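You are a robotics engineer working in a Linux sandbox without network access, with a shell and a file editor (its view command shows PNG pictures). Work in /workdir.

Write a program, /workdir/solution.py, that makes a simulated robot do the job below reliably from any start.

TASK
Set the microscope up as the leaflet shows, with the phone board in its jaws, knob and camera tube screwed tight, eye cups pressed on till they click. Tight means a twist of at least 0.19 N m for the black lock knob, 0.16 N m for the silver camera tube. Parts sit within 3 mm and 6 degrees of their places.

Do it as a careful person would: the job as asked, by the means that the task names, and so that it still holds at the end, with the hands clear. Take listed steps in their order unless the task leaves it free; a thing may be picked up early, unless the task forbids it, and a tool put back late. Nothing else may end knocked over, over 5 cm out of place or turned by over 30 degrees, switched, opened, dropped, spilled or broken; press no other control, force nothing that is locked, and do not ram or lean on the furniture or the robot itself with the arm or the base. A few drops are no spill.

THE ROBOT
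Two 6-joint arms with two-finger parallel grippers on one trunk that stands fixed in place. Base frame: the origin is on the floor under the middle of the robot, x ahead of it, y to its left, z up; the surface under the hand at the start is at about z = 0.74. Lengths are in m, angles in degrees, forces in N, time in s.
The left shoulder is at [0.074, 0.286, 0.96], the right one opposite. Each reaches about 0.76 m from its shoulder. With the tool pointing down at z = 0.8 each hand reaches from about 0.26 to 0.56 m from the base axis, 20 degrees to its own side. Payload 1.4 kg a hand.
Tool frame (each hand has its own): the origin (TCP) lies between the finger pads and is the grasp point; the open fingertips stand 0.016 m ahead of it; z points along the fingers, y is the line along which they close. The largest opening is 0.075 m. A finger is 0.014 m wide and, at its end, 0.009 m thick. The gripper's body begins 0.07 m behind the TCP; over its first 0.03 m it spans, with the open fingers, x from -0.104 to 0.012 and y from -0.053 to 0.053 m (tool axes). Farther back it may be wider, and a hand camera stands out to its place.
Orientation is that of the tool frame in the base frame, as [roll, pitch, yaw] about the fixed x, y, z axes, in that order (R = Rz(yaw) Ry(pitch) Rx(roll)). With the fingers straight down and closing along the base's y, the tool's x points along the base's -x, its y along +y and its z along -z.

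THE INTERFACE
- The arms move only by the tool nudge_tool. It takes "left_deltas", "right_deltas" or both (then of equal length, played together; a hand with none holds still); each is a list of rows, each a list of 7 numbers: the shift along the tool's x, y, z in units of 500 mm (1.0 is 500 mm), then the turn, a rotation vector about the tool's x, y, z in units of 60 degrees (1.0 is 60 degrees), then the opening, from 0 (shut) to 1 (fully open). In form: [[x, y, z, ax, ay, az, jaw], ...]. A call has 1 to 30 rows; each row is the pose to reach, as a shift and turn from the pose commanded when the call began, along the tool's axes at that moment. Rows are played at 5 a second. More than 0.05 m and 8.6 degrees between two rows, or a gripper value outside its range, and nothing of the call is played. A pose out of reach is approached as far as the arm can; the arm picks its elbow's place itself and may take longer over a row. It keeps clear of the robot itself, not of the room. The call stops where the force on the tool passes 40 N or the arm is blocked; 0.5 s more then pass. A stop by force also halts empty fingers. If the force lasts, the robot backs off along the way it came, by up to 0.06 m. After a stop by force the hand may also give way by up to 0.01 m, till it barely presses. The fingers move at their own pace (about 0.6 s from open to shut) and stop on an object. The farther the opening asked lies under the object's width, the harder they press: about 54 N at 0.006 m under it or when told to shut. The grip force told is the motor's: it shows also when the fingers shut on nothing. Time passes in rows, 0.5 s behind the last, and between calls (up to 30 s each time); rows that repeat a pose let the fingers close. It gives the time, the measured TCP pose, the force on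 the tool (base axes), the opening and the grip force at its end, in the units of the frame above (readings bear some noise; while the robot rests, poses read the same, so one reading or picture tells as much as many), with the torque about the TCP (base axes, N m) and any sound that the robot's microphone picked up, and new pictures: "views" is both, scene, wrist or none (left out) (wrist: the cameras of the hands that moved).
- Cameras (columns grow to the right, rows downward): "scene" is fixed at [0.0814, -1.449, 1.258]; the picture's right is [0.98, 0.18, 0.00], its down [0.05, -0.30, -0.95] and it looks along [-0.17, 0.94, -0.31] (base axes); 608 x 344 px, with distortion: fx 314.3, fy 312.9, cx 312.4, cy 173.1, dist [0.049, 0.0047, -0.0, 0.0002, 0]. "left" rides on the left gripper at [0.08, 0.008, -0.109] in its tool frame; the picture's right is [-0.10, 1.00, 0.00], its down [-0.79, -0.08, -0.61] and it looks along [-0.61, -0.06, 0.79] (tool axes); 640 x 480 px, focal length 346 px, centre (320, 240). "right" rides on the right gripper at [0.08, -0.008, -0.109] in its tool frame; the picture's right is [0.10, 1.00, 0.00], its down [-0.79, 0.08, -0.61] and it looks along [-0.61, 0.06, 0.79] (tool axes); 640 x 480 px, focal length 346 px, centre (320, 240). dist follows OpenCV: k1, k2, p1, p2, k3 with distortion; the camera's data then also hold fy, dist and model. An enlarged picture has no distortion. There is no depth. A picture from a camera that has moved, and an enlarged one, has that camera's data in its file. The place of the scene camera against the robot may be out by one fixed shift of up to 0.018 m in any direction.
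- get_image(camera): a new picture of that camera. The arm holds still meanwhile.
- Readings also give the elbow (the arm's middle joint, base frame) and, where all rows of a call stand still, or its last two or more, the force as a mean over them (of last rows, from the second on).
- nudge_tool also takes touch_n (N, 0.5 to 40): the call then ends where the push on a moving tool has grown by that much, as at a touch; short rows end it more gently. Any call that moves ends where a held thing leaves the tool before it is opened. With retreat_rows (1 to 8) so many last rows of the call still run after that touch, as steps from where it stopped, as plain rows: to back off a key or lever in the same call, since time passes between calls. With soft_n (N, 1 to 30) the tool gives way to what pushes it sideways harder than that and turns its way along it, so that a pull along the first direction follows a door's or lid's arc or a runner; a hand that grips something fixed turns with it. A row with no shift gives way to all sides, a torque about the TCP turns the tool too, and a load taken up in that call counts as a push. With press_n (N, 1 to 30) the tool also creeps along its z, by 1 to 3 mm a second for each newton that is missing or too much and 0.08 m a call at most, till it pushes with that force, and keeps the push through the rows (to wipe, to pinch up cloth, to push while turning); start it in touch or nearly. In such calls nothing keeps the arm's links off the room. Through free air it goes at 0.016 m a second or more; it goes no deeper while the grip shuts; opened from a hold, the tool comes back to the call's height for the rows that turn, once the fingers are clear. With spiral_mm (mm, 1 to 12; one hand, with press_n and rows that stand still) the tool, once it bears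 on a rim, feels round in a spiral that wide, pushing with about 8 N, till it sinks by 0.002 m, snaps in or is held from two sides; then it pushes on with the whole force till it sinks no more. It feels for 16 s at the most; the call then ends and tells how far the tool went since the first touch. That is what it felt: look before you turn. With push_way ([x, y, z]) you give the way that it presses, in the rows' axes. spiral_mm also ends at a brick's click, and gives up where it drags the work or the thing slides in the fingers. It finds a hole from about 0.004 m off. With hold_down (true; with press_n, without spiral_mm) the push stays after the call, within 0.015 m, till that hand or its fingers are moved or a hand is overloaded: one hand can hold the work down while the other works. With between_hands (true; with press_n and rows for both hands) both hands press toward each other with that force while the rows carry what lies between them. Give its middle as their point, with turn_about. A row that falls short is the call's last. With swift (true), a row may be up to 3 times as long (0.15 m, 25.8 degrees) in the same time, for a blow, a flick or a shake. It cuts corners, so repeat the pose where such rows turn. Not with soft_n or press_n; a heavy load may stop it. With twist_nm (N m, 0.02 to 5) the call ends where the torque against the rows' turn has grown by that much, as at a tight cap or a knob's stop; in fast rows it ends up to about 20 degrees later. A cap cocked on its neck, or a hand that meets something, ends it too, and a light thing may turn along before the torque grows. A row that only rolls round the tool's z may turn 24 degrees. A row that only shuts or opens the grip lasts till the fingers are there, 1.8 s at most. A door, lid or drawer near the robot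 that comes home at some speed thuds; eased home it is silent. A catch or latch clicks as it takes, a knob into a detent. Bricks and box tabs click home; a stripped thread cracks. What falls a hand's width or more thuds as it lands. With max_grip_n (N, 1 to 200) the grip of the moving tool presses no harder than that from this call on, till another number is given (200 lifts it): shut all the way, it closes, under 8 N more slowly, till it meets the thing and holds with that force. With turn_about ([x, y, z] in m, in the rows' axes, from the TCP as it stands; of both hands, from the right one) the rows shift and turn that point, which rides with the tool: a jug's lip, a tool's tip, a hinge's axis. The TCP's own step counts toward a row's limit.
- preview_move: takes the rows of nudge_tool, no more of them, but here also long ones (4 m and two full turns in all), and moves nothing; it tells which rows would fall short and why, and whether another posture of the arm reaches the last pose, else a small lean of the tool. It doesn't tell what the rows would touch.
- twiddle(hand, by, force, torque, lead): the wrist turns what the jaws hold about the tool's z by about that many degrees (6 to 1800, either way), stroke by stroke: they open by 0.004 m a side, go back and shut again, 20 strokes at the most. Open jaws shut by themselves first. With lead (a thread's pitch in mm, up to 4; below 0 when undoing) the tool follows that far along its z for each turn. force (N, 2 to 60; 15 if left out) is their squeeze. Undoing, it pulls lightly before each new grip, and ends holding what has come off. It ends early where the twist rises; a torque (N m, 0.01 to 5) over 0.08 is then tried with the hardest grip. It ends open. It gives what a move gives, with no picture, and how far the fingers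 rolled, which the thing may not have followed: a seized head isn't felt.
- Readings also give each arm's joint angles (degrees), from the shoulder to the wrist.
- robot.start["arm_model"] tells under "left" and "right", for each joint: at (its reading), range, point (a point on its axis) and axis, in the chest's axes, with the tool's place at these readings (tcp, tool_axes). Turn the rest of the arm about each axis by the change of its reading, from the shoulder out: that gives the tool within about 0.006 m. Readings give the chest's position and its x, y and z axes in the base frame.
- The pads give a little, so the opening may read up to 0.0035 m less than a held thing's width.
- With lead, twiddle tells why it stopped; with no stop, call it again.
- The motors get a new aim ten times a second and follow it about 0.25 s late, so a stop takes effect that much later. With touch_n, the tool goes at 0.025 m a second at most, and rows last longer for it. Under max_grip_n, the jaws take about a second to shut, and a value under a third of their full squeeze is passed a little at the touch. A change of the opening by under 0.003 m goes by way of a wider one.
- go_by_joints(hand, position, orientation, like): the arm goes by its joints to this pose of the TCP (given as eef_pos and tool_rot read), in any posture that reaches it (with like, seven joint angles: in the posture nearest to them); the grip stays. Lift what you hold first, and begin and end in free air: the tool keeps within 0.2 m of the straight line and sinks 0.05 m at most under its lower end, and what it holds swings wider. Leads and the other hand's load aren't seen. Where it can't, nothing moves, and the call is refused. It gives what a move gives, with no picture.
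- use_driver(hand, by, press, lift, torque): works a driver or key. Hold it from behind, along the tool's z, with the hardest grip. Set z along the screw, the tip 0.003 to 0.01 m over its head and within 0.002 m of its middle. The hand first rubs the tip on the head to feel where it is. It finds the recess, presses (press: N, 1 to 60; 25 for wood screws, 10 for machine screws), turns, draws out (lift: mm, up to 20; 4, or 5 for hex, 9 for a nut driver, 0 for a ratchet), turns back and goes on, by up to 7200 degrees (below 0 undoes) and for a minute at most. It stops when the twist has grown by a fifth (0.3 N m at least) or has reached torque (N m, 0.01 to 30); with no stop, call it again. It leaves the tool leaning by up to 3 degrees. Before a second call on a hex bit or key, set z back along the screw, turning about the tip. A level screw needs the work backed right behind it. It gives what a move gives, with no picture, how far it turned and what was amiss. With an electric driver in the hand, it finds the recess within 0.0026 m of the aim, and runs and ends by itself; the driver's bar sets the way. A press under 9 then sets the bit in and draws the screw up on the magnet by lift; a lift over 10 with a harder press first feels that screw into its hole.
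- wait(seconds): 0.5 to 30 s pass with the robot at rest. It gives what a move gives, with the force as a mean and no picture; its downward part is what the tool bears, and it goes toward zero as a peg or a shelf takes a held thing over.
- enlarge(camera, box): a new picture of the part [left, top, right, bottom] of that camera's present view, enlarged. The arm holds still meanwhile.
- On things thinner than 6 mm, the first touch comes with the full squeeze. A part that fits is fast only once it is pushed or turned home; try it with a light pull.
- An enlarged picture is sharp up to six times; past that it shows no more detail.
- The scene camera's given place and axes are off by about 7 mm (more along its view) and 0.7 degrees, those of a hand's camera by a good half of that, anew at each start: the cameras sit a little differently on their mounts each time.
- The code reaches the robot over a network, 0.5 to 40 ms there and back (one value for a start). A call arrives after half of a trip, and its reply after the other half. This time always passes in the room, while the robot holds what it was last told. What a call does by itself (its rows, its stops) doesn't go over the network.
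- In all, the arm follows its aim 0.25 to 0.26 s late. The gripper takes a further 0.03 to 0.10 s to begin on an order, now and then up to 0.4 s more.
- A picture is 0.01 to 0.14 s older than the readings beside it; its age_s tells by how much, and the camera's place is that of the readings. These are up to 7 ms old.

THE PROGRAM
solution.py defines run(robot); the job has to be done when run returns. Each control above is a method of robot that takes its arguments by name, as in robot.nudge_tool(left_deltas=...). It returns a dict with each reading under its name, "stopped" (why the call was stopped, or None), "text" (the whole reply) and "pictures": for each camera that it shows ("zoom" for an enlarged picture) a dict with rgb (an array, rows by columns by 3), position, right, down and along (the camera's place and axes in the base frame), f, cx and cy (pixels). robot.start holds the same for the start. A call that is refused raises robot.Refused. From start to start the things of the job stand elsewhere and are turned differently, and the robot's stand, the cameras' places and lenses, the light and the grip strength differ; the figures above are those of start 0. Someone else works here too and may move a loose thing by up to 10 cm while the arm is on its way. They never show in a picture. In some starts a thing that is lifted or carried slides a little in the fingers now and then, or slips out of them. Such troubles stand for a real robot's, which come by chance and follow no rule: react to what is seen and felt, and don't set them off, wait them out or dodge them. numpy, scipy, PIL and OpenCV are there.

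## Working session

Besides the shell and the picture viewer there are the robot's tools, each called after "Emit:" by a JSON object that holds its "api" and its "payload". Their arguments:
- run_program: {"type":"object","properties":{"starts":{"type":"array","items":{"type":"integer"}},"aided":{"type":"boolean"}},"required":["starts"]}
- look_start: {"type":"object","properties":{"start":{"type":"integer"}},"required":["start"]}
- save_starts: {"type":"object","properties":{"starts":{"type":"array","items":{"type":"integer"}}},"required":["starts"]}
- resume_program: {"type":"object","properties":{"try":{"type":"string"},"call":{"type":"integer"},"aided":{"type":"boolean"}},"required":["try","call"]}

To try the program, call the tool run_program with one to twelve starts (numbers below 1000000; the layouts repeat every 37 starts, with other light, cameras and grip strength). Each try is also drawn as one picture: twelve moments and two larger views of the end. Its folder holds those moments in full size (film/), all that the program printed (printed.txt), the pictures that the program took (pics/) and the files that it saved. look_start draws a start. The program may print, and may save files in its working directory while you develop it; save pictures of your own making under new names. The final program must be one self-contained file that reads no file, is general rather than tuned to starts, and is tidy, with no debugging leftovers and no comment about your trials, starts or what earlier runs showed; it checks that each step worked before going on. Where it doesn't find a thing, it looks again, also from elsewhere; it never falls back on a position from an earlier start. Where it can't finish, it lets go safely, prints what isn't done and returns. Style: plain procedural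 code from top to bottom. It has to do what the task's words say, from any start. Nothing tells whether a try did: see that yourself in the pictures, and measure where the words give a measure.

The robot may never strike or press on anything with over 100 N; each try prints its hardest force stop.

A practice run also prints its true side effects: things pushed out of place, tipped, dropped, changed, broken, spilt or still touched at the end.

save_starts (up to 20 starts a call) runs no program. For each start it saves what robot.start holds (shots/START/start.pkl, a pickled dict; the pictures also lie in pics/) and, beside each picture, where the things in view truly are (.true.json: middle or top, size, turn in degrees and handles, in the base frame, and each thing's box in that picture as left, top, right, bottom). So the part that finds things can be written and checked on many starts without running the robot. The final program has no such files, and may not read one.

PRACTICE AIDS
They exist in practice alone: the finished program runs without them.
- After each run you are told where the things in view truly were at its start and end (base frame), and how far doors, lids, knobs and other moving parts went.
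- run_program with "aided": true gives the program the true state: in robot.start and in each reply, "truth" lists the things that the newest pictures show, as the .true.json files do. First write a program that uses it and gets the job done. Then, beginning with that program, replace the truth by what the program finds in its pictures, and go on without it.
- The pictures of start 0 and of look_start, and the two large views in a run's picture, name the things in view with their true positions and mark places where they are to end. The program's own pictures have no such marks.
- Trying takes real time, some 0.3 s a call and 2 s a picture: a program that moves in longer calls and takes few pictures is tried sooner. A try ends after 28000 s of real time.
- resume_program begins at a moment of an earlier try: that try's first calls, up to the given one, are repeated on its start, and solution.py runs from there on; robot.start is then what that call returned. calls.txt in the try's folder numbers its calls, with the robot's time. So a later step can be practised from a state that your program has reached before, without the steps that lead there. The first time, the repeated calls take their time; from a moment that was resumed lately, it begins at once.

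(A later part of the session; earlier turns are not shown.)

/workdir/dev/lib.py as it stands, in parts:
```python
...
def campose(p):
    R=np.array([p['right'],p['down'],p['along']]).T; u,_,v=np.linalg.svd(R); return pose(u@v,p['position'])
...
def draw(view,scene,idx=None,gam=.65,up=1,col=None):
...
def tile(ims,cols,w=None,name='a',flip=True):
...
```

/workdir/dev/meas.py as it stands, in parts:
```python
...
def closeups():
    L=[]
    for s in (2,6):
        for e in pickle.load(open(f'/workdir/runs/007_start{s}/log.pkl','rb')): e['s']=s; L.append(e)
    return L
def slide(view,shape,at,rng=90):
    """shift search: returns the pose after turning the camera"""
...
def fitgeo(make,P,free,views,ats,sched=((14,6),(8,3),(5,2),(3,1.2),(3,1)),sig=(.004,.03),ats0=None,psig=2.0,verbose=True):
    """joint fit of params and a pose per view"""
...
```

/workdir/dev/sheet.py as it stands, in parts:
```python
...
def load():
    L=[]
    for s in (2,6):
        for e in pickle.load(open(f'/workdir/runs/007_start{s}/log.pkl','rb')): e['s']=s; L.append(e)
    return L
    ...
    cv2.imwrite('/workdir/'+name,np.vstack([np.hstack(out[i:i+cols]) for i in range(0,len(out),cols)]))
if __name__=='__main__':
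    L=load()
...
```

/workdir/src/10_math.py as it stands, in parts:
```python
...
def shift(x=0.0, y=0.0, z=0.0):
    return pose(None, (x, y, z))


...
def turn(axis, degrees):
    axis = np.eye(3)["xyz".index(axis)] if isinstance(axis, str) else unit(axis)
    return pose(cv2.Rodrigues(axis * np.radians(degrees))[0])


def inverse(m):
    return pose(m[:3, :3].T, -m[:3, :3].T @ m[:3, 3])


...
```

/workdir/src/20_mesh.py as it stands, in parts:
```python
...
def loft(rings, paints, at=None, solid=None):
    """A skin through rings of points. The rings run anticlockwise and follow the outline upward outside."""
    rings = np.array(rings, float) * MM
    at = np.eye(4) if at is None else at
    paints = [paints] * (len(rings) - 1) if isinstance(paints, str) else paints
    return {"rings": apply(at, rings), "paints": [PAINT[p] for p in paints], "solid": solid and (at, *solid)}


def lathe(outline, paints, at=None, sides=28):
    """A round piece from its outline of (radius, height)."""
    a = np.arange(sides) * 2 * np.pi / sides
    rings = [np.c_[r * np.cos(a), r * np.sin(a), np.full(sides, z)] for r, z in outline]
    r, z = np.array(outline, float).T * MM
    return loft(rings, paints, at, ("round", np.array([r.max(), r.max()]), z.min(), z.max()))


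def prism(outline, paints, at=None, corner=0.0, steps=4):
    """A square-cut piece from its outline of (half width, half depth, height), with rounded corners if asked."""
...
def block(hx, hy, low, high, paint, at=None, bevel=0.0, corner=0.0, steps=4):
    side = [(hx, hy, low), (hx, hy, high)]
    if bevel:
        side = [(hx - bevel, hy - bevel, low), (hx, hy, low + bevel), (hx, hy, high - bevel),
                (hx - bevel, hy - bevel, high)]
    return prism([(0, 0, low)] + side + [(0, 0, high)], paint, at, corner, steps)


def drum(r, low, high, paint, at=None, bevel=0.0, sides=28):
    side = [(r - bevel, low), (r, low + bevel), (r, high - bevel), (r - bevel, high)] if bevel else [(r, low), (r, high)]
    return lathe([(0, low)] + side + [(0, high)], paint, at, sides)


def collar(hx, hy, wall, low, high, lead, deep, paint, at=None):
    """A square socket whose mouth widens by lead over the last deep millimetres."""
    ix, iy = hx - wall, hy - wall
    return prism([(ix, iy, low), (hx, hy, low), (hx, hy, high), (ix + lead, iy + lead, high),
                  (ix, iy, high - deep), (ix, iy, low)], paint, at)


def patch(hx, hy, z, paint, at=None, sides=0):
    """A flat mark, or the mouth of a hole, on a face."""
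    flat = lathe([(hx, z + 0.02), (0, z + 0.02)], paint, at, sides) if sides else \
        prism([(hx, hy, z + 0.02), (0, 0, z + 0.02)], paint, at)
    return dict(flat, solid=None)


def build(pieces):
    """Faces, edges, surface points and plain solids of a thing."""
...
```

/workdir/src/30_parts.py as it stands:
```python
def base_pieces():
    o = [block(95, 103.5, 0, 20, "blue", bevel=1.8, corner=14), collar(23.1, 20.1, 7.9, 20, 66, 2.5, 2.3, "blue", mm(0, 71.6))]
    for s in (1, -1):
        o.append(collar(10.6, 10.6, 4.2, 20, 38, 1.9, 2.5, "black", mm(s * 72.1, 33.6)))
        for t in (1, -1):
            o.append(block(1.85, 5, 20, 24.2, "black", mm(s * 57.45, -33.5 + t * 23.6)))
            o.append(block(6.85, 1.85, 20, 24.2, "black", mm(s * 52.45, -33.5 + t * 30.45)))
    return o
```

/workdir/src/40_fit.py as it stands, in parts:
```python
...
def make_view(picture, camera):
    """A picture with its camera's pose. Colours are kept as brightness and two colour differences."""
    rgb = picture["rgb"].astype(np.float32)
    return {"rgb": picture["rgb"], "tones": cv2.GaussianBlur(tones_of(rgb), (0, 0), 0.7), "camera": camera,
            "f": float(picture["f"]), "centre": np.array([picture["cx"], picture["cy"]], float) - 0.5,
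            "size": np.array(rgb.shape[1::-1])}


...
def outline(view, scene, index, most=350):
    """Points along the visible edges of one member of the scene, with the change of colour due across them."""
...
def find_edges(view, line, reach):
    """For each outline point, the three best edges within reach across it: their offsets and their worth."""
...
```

Emit:
{"api": "run_program", "payload": {"starts": [2], "aided": true}}

```text
start 2: the program ran to its end; ended at 195 s after 142 calls; force stops 0; side effects: none; picture: runs/010_start2/film.png
truly, at the start (base frame, m): microscope base middle [0.329, -0.06, 0.773], turned -89.0 degrees; white stage plate middle [0.253, -0.302, 0.745], turned -82.0 degrees; brown board jaw middle [0.275, 0.428, 0.753], turned -88.0 degrees; spot lamp middle [0.517, 0.141, 0.749], turned 64.0 degrees; brown board jaw middle [0.5, -0.012, 0.753], turned 176.0 degrees; spot lamp middle [0.613, 0.25, 0.749], turned -90.0 degrees; green phone board middle [0.278, -0.457, 0.754], turned -95.0 degrees; square column middle [0.554, 0.327, 0.817], turned -69.0 degrees; black spacer sleeve middle [0.628, -0.408, 0.764], turned 68.0 degrees; blue focus arm middle [0.437, -0.448, 0.765], turned -91.0 degrees; binocular body middle [0.401, -0.315, 0.802], turned 53.0 degrees; eyepiece middle [0.59, 0.019, 0.766], turned 22.0 degrees; eyepiece middle [0.574, -0.096, 0.766], turned 102.0 degrees; red eyepiece camera middle [0.524, 0.048, 0.768], turned -7.0 degrees; black lock knob middle [0.539, -0.233, 0.749], turned 39.0 degrees; rubber eye cup middle [0.495, 0.425, 0.747], turned -98.0 degrees
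truly, at the end (base frame, m): microscope base middle [0.329, -0.06, 0.773], turned -89.0 degrees; white stage plate middle [0.253, -0.302, 0.745], turned -82.0 degrees; brown board jaw middle [0.275, 0.428, 0.753], turned -88.0 degrees; spot lamp middle [0.517, 0.141, 0.749], turned 64.0 degrees; brown board jaw middle [0.5, -0.012, 0.753], turned 176.0 degrees; spot lamp middle [0.613, 0.25, 0.749], turned -90.0 degrees; green phone board middle [0.278, -0.457, 0.754], turned -95.0 degrees; square column middle [0.554, 0.327, 0.817], turned -69.0 degrees; black spacer sleeve middle [0.628, -0.408, 0.764], turned 68.0 degrees; blue focus arm middle [0.437, -0.448, 0.765], turned -91.0 degrees; binocular body middle [0.401, -0.315, 0.802], turned 53.0 degrees; eyepiece middle [0.59, 0.019, 0.766], turned 22.0 degrees; eyepiece middle [0.574, -0.096, 0.766], turned 102.0 degrees; red eyepiece camera middle [0.524, 0.048, 0.768], turned -7.0 degrees; black lock knob middle [0.539, -0.233, 0.749], turned 39.0 degrees; rubber eye cup middle [0.495, 0.425, 0.747], turned -98.0 degrees
0 0 [0.28 0.25 0.13 0.35 0.3  0.16 0.97 1.43 1.39] [-0.26  0.02 -0.09  0.28 -0.28 -0.09]
0 1 [0.08 0.16 0.24 0.13 0.1  0.14 0.98 0.96 1.67] 
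0 2 [0.08 0.27 0.38 0.37 0.12 0.21 0.97 0.92 1.99] 
0 4 [0.13 0.15 0.6  0.31 0.15 0.09 1.67 0.54 3.  ] 
1 0 [0.22 0.38 0.34 0.6  0.4  0.28 3.22 1.25 2.47] [ 0.06 -0.15  0.16  0.53 -0.33 -0.  ]
1 1 [0.28 0.38 0.65 0.31 0.23 0.29 2.58 1.25 4.25] 
1 2 [0.29 0.27 0.51 0.31 0.13 0.26 2.13 1.37 1.73] 
1 4 [0.29 0.28 0.39 0.31 0.16 0.23 0.94 1.92 1.64] 
2 0 [0.18 0.18 0.27 0.26 0.13 0.38 1.1  0.6  1.13] [-0.15  0.07 -0.01 -0.15 -0.08  0.37]
2 1 [0.12 0.11 0.46 0.31 0.15 0.19 1.3  0.96 1.55] 
2 2 [0.07 0.12 0.38 0.21 0.14 0.14 1.03 0.96 1.81] 
2 4 [0.15 0.16 0.32 0.19 0.16 0.1  0.9  0.76 0.75] 
3 0 [0.07 0.23 0.33 0.24 0.09 0.44 0.56 0.61 0.67] [-0.04  0.06  0.02 -0.05 -0.06  0.43]
3 1 [0.05 0.28 0.35 0.23 0.1  0.17 0.76 0.33 0.98] 
3 2 [0.12 0.2  0.23 0.15 0.15 0.15 0.45 0.75 1.03] 
3 4 [0.13 0.25 0.42 0.32 0.12 0.24 0.83 0.81 0.9 ]
```

```bash
cd /workdir
cat > dev/m2.py <<'EOF'
from meas import *
L=closeups()
def plate(P): return [block(55,28,0,10,'white',bevel=P['bv'],corner=P['c'])]+[patch(P['w'],P['w'],10,'hole',mm(s*P['x'])) for s in (1,-1)]
def extr(prof,h0,h1,paint,at):
    c=np.mean(prof,0)
    return loft([[(*c,h0)]*len(prof),[(*p,h0) for p in prof],[(*p,h1) for p in prof],[(*c,h1)]*len(prof)],paint,at)
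XZ=turn('x',90)
def jaw(P):
    return [block(P['pw'],P['pw'],0,P['z0'],'silver',mm(P['px']),bevel=.7),block(10,23,P['z0'],P['z1'],'brown'),
      extr([(-10,P['z1']),(P['x1'],P['z1']),(P['x1'],P['z2']),(P['x2'],27),(-10,27)],-23,23,'brown',XZ)]+[
      extr([(P['y1'],P['z1']),(23,P['z1']),(23,P['z4']),(P['y2'],P['z4']),(P['y1'],P['z3'])],*( (P['x1'],10) if s>0 else (-10,-P['x1'])),'brown',turn('z',90*s)@XZ) for s in (1,-1)]
def board(P): return [block(34.5,18,0,P['t'],'green',corner=P['c'],steps=2),block(P['sx'],P['sy'],P['t'],P['sh'],'beige',mm(P['x'],P['y'])),block(P['cx'],P['cy'],P['t'],P['ch'],'black',mm(P['x2'],P['y2']))]
def column(P): return [prism([(0,0,0),(15-P['b0'],12-P['b0'],0),(15,12,P['d0']),(15,12,P['h']-P['d']),(15-P['b'],12-P['b'],P['h']),(0,0,P['h'])],'silver'),drum(P['r'],P['h'],153,'steel',sides=12)]
def sleeve(P): return [collar(23,20,P['w'],0,48,P['l'],P['d'],'black')]
def knob(P): return [drum(P['r'],0,19,'black',bevel=P['b'])]
def cup(P): return [lathe([(P['ri'],0),(P['r'],0),(P['r'],15),(P['rt'],15),(P['ri'],15-P['d']),(P['ri'],0)],'rubber')]
def tube(P): return [lathe([(P['ri'],0),(P['r0'],0),(P['r0'],P['z']),(P['r'],P['z']),(P['r'],34),(P['rt'],34),(P['ri'],34-P['d']),(P['ri'],0)],'silver')]
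def eyepiece(P): return [drum(P['r0'],0,P['z0']+1,'silver',bevel=P['b0']),lathe([(0,P['z0']),(15,P['z0']),(15,P['w0']),(15,P['w1']),(15,P['z1']-P['b']),(15-P['b'],P['z1']),(P['r2'],P['z1']),(P['r2'],52-P['b2']),(P['r2']-P['b2'],52),(0,52)],['black']*2+['white']+['black']*6)]
def camera(P): return [drum(P['r0'],0,P['z0']+1,'silver',bevel=1),drum(21,P['z0'],56,'red',bevel=P['b']),patch(P['r'],0,56,'black',sides=28)]
def arm(P):
    o=[collar(23.1,20.1,P['w'],0,50,2.5,2.3,'blue'),lathe([(P['ri'],P['z0']),(P['ro'],P['z0']),(P['ro'],P['z1']),(P['ri']+P['l'],P['z1']),(P['ri'],P['z1']-P['d']),(P['ri'],P['z0'])],'blue',mm(0,-P['y']),36),
       block(P['bw'],29,P['z0'],P['bz'],'blue',mm(0,-49))]
    for s in (1,-1): o+=[drum(P['kr'],23,P['kx'],'black',mm(0,P['ky'],P['kz'])@turn('y',90*s),bevel=1),block(P['lw'],P['ll'],P['bz'],P['lz'],'blue',mm(s*P['lx'],-P['ly']))]
    return o
def lamp(P):
    H=mm(0,-P['hy'],P['hz'])@turn('x',P['ha'])
    return [block(P['pw'],P['pw'],0,P['z0']+1,'silver',bevel=1),block(9,9,P['z0'],P['z1'],'black',bevel=P['b'],corner=P['b']*1.01,steps=1),drum(P['nr'],P['z1'],P['nz'],'silver',sides=10),
      drum(P['nr'],0,18,'silver',mm(0,0,P['nz'])@turn('x',P['na']),sides=10),lathe([(0,-P['hl']),(P['hb'],-P['hl']),(P['hr'],-P['hc']),(P['hr'],0),(0,0)],'black',H,20)]
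def body(P):
    A=mm(0,P['ay'],P['az'])@turn('x',P['a'])
    o=[drum(P['r'],0,P['z0']+1,'black',bevel=1.5,sides=36),block(P['hx'],P['hy'],P['z0'],P['z1'],'yellow',mm(0,P['y']),bevel=P['b'],corner=P['c']),
       block(P['tx'],8,P['tz0'],P['tz1'],'yellow',mm(0,P['ty']-8)),drum(P['pr'],P['z1'],P['pz'],'yellow',mm(0,P['py'])),drum(P['qr'],P['pz'],P['qz'],'silver',mm(0,P['py'])),patch(P['gr'],0,P['qz'],'black',mm(0,P['py']),sides=24),
       block(46,P['by'],-P['bt']-P['tl'],-P['tl'],'yellow',A,corner=P['bc'])]
    for s in (1,-1):
        o+=[lathe([(P['ri'],-P['tl']),(P['ro'],-P['tl']),(P['ro'],0),(P['rl'],0),(P['ri'],-2.3),(P['ri'],-P['tl'])],'steel',A@mm(s*P['ex'])),
            patch(P['sh'],P['sl'],P['hx'],'blue',mm(0,P['sy'],P['sz'])@turn('y',90*s))]
    return o
M={'plate':(plate,dict(bv=.8,c=3,w=4.3,x=43),[4,5,44,45]),
'jaw':(jaw,dict(pw=4,px=0,z0=9,z1=18,x1=3,z2=24,x2=0,y1=18.6,y2=20.5,z3=22,z4=24),[6,7,24,25]),
'board':(board,dict(t=1.6,c=2,sx=16,sy=16.5,sh=4,x=-5,y=0,cx=7,cy=9,ch=3,x2=22,y2=5),[8,9,49,50]),
'column':(column,dict(b0=1.5,d0=2,h=145,d=3,b=2,r=3.5),[29,30,31,66,67]),
'sleeve':(sleeve,dict(w=7.6,l=2.5,d=2.3),[10,11,51,52]),
'knob':(knob,dict(r=18.4,b=1.5),[22,23,61,62]),
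'cup':(cup,dict(r=17,ri=12.3,rt=14.5,d=2.3),[36,37,72,73]),
'tube':(tube,dict(r=16,r0=16,z=9,ri=11.8,rt=13.5,d=2),[38,39,74,75]),
'eyepiece':(eyepiece,dict(r0=11.5,z0=20,b0=1.5,w0=27,w1=30,z1=44,b=1,r2=12,b2=1.5),[20,21,32,33,68,69]),
'camera':(camera,dict(r0=11.5,z0=18,b=2.5,r=14),[34,35,70,71]),
'arm':(arm,dict(w=7.6,ri=25.5,ro=34,z0=0,z1=18,l=3,d=3,y=105,bw=15,bz=18,kr=16,kx=37.5,ky=0,kz=28,lw=2.5,ll=4.5,lz=26,lx=10.5,ly=58),[12,13,14,53,54,55]),
'lamp':(lamp,dict(pw=6,z0=16,z1=42,b=1.5,nr=3.5,nz=66,na=50,hy=29,hz=67,ha=130,hl=20,hb=5,hr=8,hc=15),[26,27,28,46,47,48,63,64,65]),
'body':(body,dict(r=25,z0=40,z1=88,hx=27,hy=33,y=3,b=3,c=9,tx=7.5,ty=50,tz0=40,tz1=48,pr=12,pz=93,py=15,qr=12,qz=97,gr=8.5,ay=-40,az=117,a=25,by=17,bt=18,tl=21,bc=15,ri=12,ro=15,rl=14,ex=30,sh=4,sl=20,sy=3,sz=62),[15,16,17,18,19,56,57,58,59,60])}
def start(name,sh,e,v):
    t=e['t']; best=None
    c=[shift(*t['centre'])@turn('z',t['yaw'])@shift(*-sh['middle'])]
    if name=='lamp': c=[shift(*t['centre'])@turn('z',t['yaw']+a)@turn('y',b)@shift(*-sh['middle']) for a in (0,90,180,270) for b in (90,-90)]
    if name in('jaw','board'): c.append(shift(*t['centre'])@turn('z',t['yaw']+180)@shift(*-sh['middle']))
    for B in c:
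        a=slide(v,sh,inverse(v['camera'])@B,42)
        l=outline(v,[(sh,a)],0); o,w=find_edges(v,l,3); s=(w*np.exp(-o**2/4)).max(1).mean()
        if best is None or s>best[0]: best=(s,a)
    return best[1]
if __name__=='__main__':
    try: ST=pickle.load(open('tmp/geo.pkl','rb'))
    except: ST={}
    ims=[]
    for name in sys.argv[2:]:
        mk,P,idx=M[name]; sh=build(mk(P))
        pv=[make_view(L[i]['p'],campose(L[i]['p'])) for i in idx]
        ats=[start(name,sh,L[i],v) for i,v in zip(idx,pv)]
        _,ats2,_=fitgeo(mk,P,[],pv,ats,sched=((6,3),(4,2)),sig=(.004,.02),verbose=False)
        views=[make_view(L[i]['z'],campose(L[i]['z'])) for i in idx]
        print(name,end=': ')
        P1,ats2,_=fitgeo(mk,P,list(P),views,ats2,sched=((16,8),(12,6),(10,4),(8,3),(6,2)),sig=(.004,.03),ats0=ats,psig=2,verbose=False)
        P1,ats2,st=fitgeo(mk,P1,list(P),views,ats2,sched=((6,2),(5,1.5),(4,1.2)),sig=(.004,.03),ats0=ats,psig=2)
        ST[name]=(P1,ats2); sh=build(mk(P1))
        k=int(sys.argv[1]); pick=np.linspace(0,len(idx)-1,k).round().astype(int) if k>1 else [1]
        ims+=[(idx[j],draw(views[j],[(sh,ats2[j])])) for j in pick]
    pickle.dump(ST,open('tmp/geo.pkl','wb')); tile(ims,4,460)
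EOF
time python3 dev/m2.py 2 plate jaw board column sleeve knob cup tube eyepiece camera
```

```text
plate: bv=-0.02(0.03) c=2.44(0.26) w=4.27(0.04) x=42.05(0.06) | fit [0.94, 0.5, 0.94, 0.92]
jaw: pw=4.00(2.00) px=0.00(2.00) z0=9.78(0.16) z1=18.05(0.17) x1=4.00(0.03) z2=23.27(0.12) x2=0.51(0.03) y1=18.55(0.04) y2=20.91(0.05) z3=21.15(0.20) z4=23.22(0.14) | fit [0.75, 0.61, 0.85, 0.76]
board: t=0.06(0.08) c=1.03(0.21) sx=14.76(0.02) sy=17.21(0.02) sh=3.16(0.09) x=-7.01(0.04) y=0.05(0.03) cx=6.93(0.03) cy=9.94(0.03) ch=2.04(0.11) x2=19.05(0.05) y2=4.01(0.04) | fit [0.77, 0.65, 0.82, 0.73]
column: b0=2.79(0.55) d0=2.87(0.52) h=146.05(0.16) d=1.88(0.09) b=2.38(0.04) r=3.94(0.04) | fit [0.59, 0.63, 0.71, 0.78, 0.59]
sleeve: w=7.51(0.02) l=2.39(0.02) d=1.50(0.07) | fit [0.68, 0.63, 0.63, 0.67]
knob: r=18.82(0.10) b=1.65(0.03) | fit [0.21, 0.29, 0.32, 0.34]
cup: r=17.13(0.07) ri=12.39(0.05) rt=14.89(0.06) d=2.54(0.04) | fit [0.71, 0.81, 0.6, 0.77]
tube: r=16.86(0.08) r0=16.98(0.10) z=9.10(0.88) ri=11.85(0.06) rt=13.67(0.07) d=2.23(0.08) | fit [0.49, 0.54, 0.53, 0.49]
eyepiece: r0=11.50(0.06) z0=22.27(0.14) b0=2.31(0.24) w0=29.34(0.11) w1=32.72(0.10) z1=45.51(0.07) b=-0.03(0.03) r2=12.01(0.02) b2=1.30(0.03) | fit [0.17, 0.6, 0.69, 0.59, 0.77, 0.57]
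camera: r0=11.67(0.14) z0=20.20(0.15) b=2.46(0.02) r=13.90(0.02) | fit [0.79, 0.61, 0.72, 0.63]
real	0m25.884s
user	0m24.959s
sys	0m1.095s
```

View /workdir/tmp/a.png

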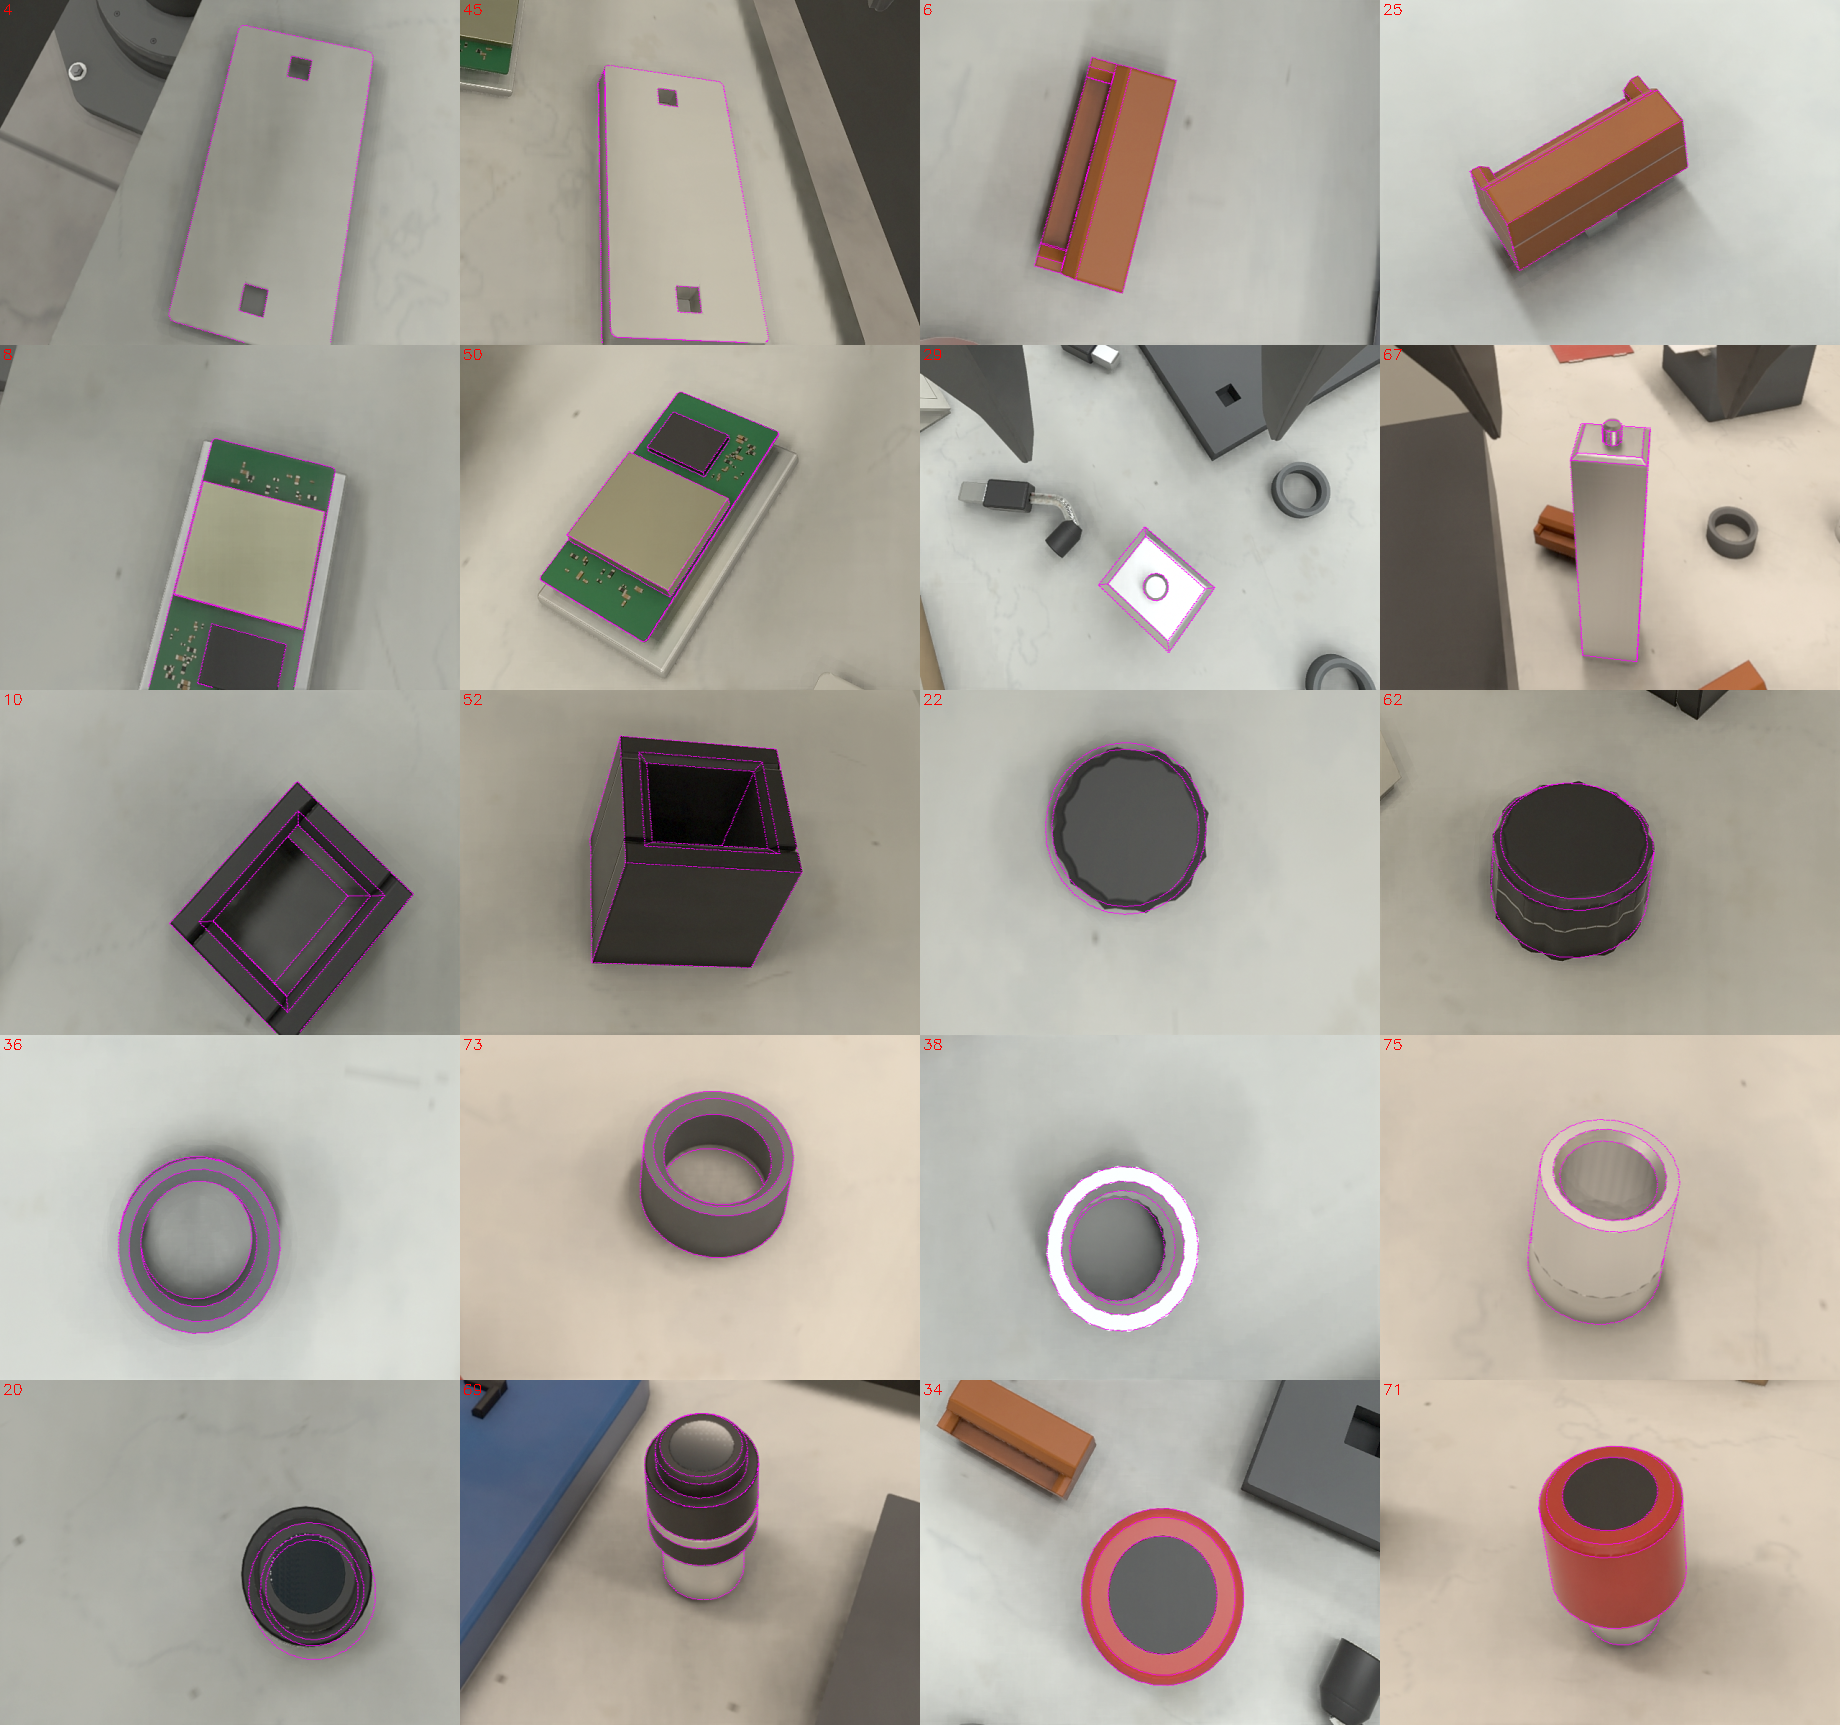

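```bash
cd /workdir && cp tmp/a.png tmp/a_small.png && sed -i 's/tile(ims,4,460)/tile(ims,4,460,name=os.environ.get("OUT","a"))/' dev/m2.py && OUT=b python3 dev/m2.py 4 arm lamp body
```

```text
arm: w=7.89(0.05) ri=27.38(0.11) ro=35.23(0.07) z0=-0.44(0.32) z1=18.69(0.31) l=-0.01(0.12) d=3.04(2.00) y=105.26(0.15) bw=14.90(0.06) bz=18.13(0.21) kr=15.64(0.08) kx=37.26(0.08) ky=0.09(0.11) kz=27.53(0.18) lw=2.69(0.07) ll=4.92(0.09) lz=28.93(0.31) lx=11.29(0.07) ly=58.18(0.13) | fit [0.47, 0.52, 0.47, 0.53, 0.52, 0.48]
lamp: pw=6.02(0.08) z0=15.76(0.14) z1=41.32(0.18) b=1.20(0.04) nr=2.61(0.03) nz=65.72(0.26) na=53.48(0.41) hy=29.41(0.14) hz=64.07(0.27) ha=136.36(0.45) hl=18.11(0.27) hb=5.98(1.26) hr=10.19(0.10) hc=16.47(0.12) | fit [0.14, 0.14, 0.13, 0.19, 0.17, 0.17, 0.13, 0.18, 0.14]
body: r=27.22(0.13) z0=38.99(0.23) z1=89.46(0.29) hx=28.24(0.08) hy=37.30(0.13) y=3.03(0.19) b=4.70(0.06) c=10.46(0.23) tx=8.00(0.12) ty=52.61(0.23) tz0=44.79(0.33) tz1=53.03(0.30) pr=12.38(0.09) pz=95.92(0.33) py=20.38(0.25) qr=12.44(0.07) qz=98.08(0.30) gr=8.99(0.07) ay=-41.34(0.31) az=118.49(0.36) a=24.83(0.19) by=15.93(0.06) bt=17.38(0.13) tl=23.55(0.10) bc=14.39(0.26) ri=12.12(0.05) ro=15.29(0.05) rl=13.85(0.05) ex=30.35(0.08) sh=4.10(0.10) sl=22.38(0.26) sy=3.92(0.32) sz=61.43(0.26) | fit [0.55, 0.56, 0.54, 0.51, 0.5, 0.59, 0.59, 0.6, 0.5, 0.54]
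```

View /workdir/tmp/b.png

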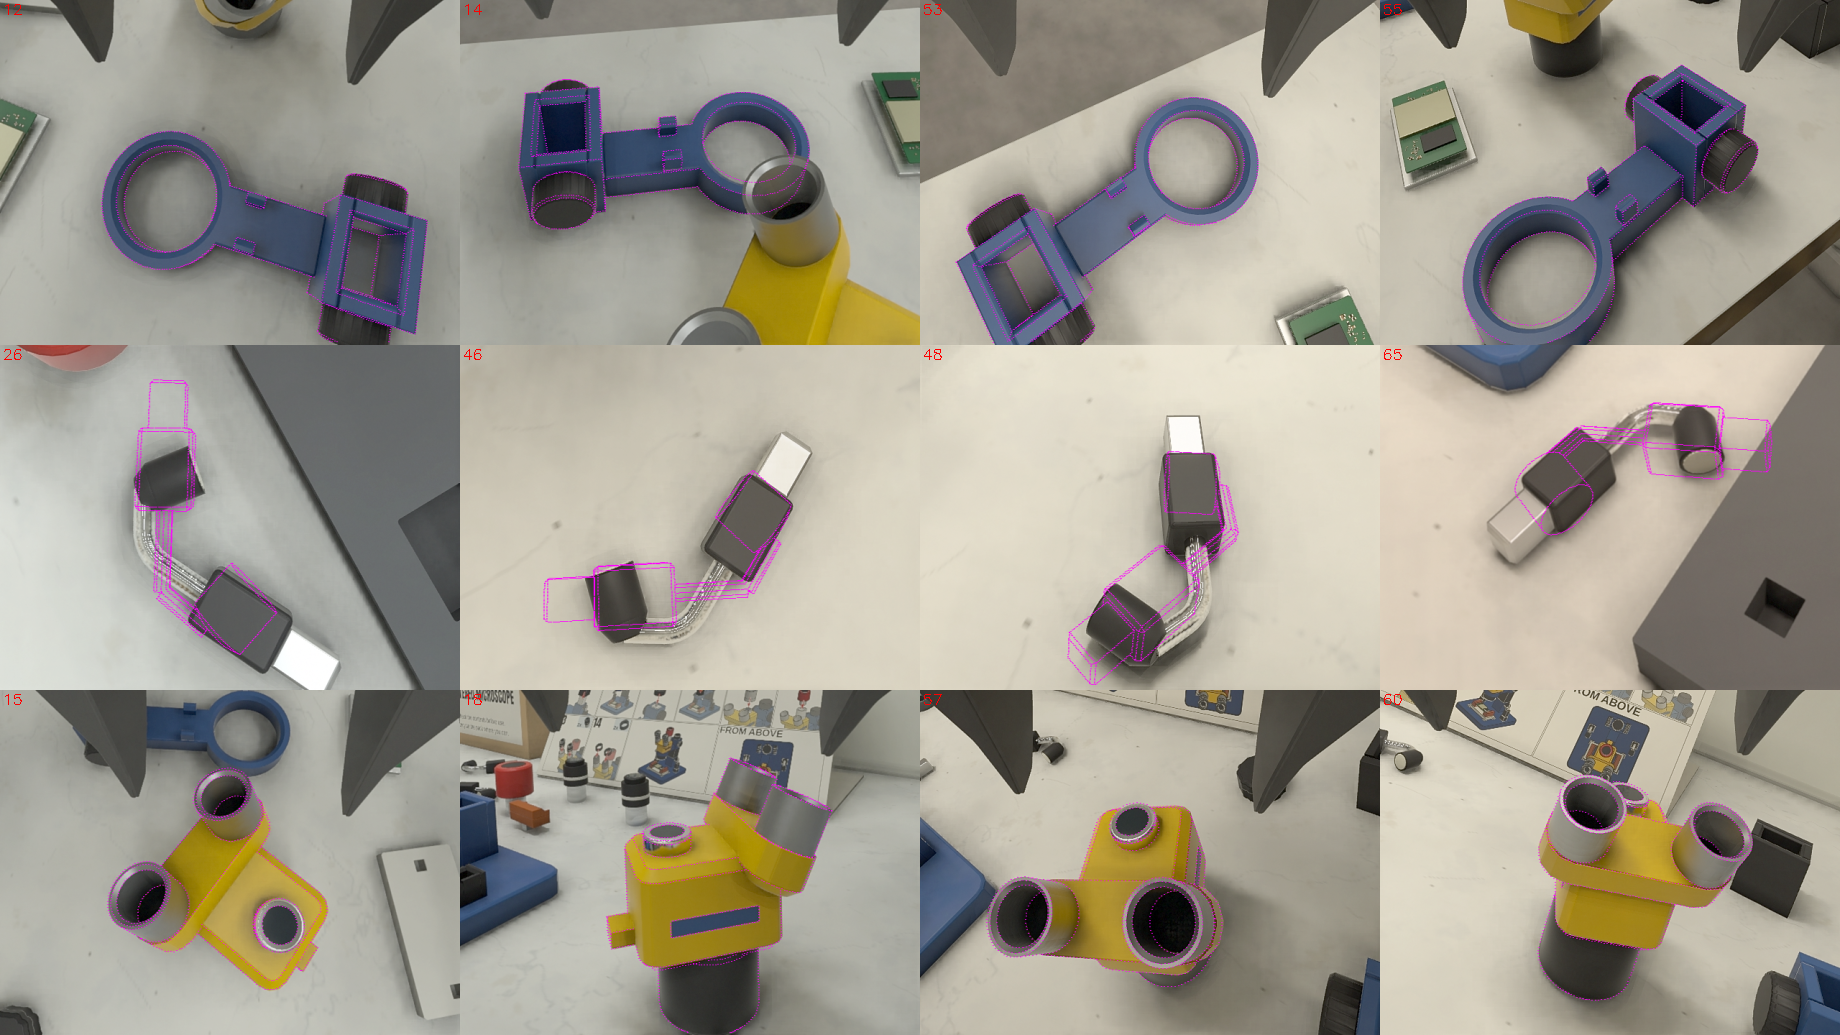

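```bash
cd /workdir && python3 - <<'EOF'
s=open('dev/m2.py').read()
s=s.replace("for a in (0,90,180,270) for b","for a in range(0,360,12) for b")
s=s.replace("a=slide(v,sh,inverse(v['camera'])@B,42)\n","a=slide(v,sh,inverse(v['camera'])@B,42)\n        if name=='lamp': a=fitgeo(lamp,M['lamp'][1],[],[v],[a],sched=((5,3),),sig=(.003,.08),verbose=False)[1][0]\n")
s=s.replace("dict(pw=6,z0=16,z1=42,b=1.5,nr=3.5,nz=66,na=50,hy=29,hz=67,ha=130,hl=20,hb=5,hr=8,hc=15),[26,27,28,46,47,48,63,64,65]","dict(pw=6,z0=16,z1=42,b=1.5,nr=4,nz=65,na=50,hy=29,hz=68,ha=130,hl=18,hb=5,hr=8,hc=13),[26,46,47,48,65]")
s=s.replace("w=7.6,ri=25.5,ro=34,z0=0,z1=18,l=3,d=3,y=105,bw=15,bz=18,kr=16,kx=37.5,ky=0,kz=28,lw=2.5,ll=4.5,lz=26,lx=10.5","w=7.6,ri=27.4,ro=35,z0=0,z1=18,l=3.5,d=3.5,y=105,bw=15,bz=18,kr=15.6,kx=37.3,ky=0,kz=27.5,lw=2.6,ll=5,lz=28,lx=11.2")
s=s.replace("r=25,z0=40,z1=88,hx=27,hy=33,y=3,b=3,c=9,tx=7.5,ty=50,tz0=40,tz1=48,pr=12,pz=93,py=15,qr=12,qz=97,gr=8.5,ay=-40,az=117,a=25,by=17,bt=18,tl=21,bc=15,ri=12,ro=15,rl=14,ex=30,sh=4,sl=20,sy=3,sz=62","r=27,z0=39,z1=89,hx=28,hy=37,y=3,b=4,c=10,tx=8,ty=52,tz0=44.5,tz1=52.5,pr=12.2,pz=95,py=20,qr=12.2,qz=97,gr=9,ay=-41,az=117.5,a=25,by=16,bt=17,tl=23.5,bc=14.5,ri=12,ro=15,rl=13.7,ex=30,sh=4,sl=22,sy=3.5,sz=61")
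s=s.replace("list(P),views","[k for k in P if (name,k) not in (('body','ex'),('body','a'),('body','hx'),('body','r'),('arm','y'),('arm','z0'))],views")
open('dev/m2.py','w').write(s)
EOF
OUT=b python3 dev/m2.py 4 lamp arm body; python3 -c "
import cv2; cv2.imwrite('/workdir/tmp/a.png',cv2.imread('/workdir/tmp/b.png')[:345])"
```

```text
lamp: pw=5.94(0.03) z0=17.16(0.09) z1=45.36(0.13) b=1.44(0.03) nr=3.09(0.02) nz=66.54(0.19) na=52.97(0.37) hy=29.20(0.09) hz=67.21(0.19) ha=127.35(0.36) hl=19.72(0.10) hb=5.07(0.14) hr=7.99(0.04) hc=14.69(0.10) | fit [0.57, 0.58, 0.42, 0.5, 0.43]
arm: w=8.08(0.06) ri=27.49(0.04) ro=35.05(0.05) z1=19.69(0.17) l=2.95(0.05) d=3.01(0.14) bw=14.91(0.06) bz=18.57(0.17) kr=15.57(0.09) kx=37.09(0.07) ky=0.14(0.13) kz=27.87(0.19) lw=2.66(0.08) ll=4.93(0.10) lz=29.45(0.28) lx=11.26(0.08) ly=57.91(0.11) | fit [0.27, 0.61, 0.5, 0.59, 0.61, 0.63]
body: z0=38.78(0.20) z1=89.04(0.24) hy=36.93(0.09) y=2.93(0.16) b=4.68(0.05) c=10.31(0.20) tx=7.96(0.12) ty=52.16(0.20) tz0=44.73(0.30) tz1=52.92(0.28) pr=12.27(0.09) pz=95.49(0.27) py=19.99(0.18) qr=12.35(0.06) qz=97.56(0.24) gr=8.92(0.07) ay=-41.25(0.19) az=117.78(0.26) by=15.77(0.05) bt=17.28(0.13) tl=23.44(0.08) bc=15.22(0.18) ri=12.01(0.05) ro=15.14(0.03) rl=13.71(0.03) sh=4.07(0.10) sl=22.24(0.25) sy=3.78(0.30) sz=61.13(0.21) | fit [0.54, 0.56, 0.53, 0.49, 0.5, 0.59, 0.59, 0.6, 0.5, 0.55]
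```

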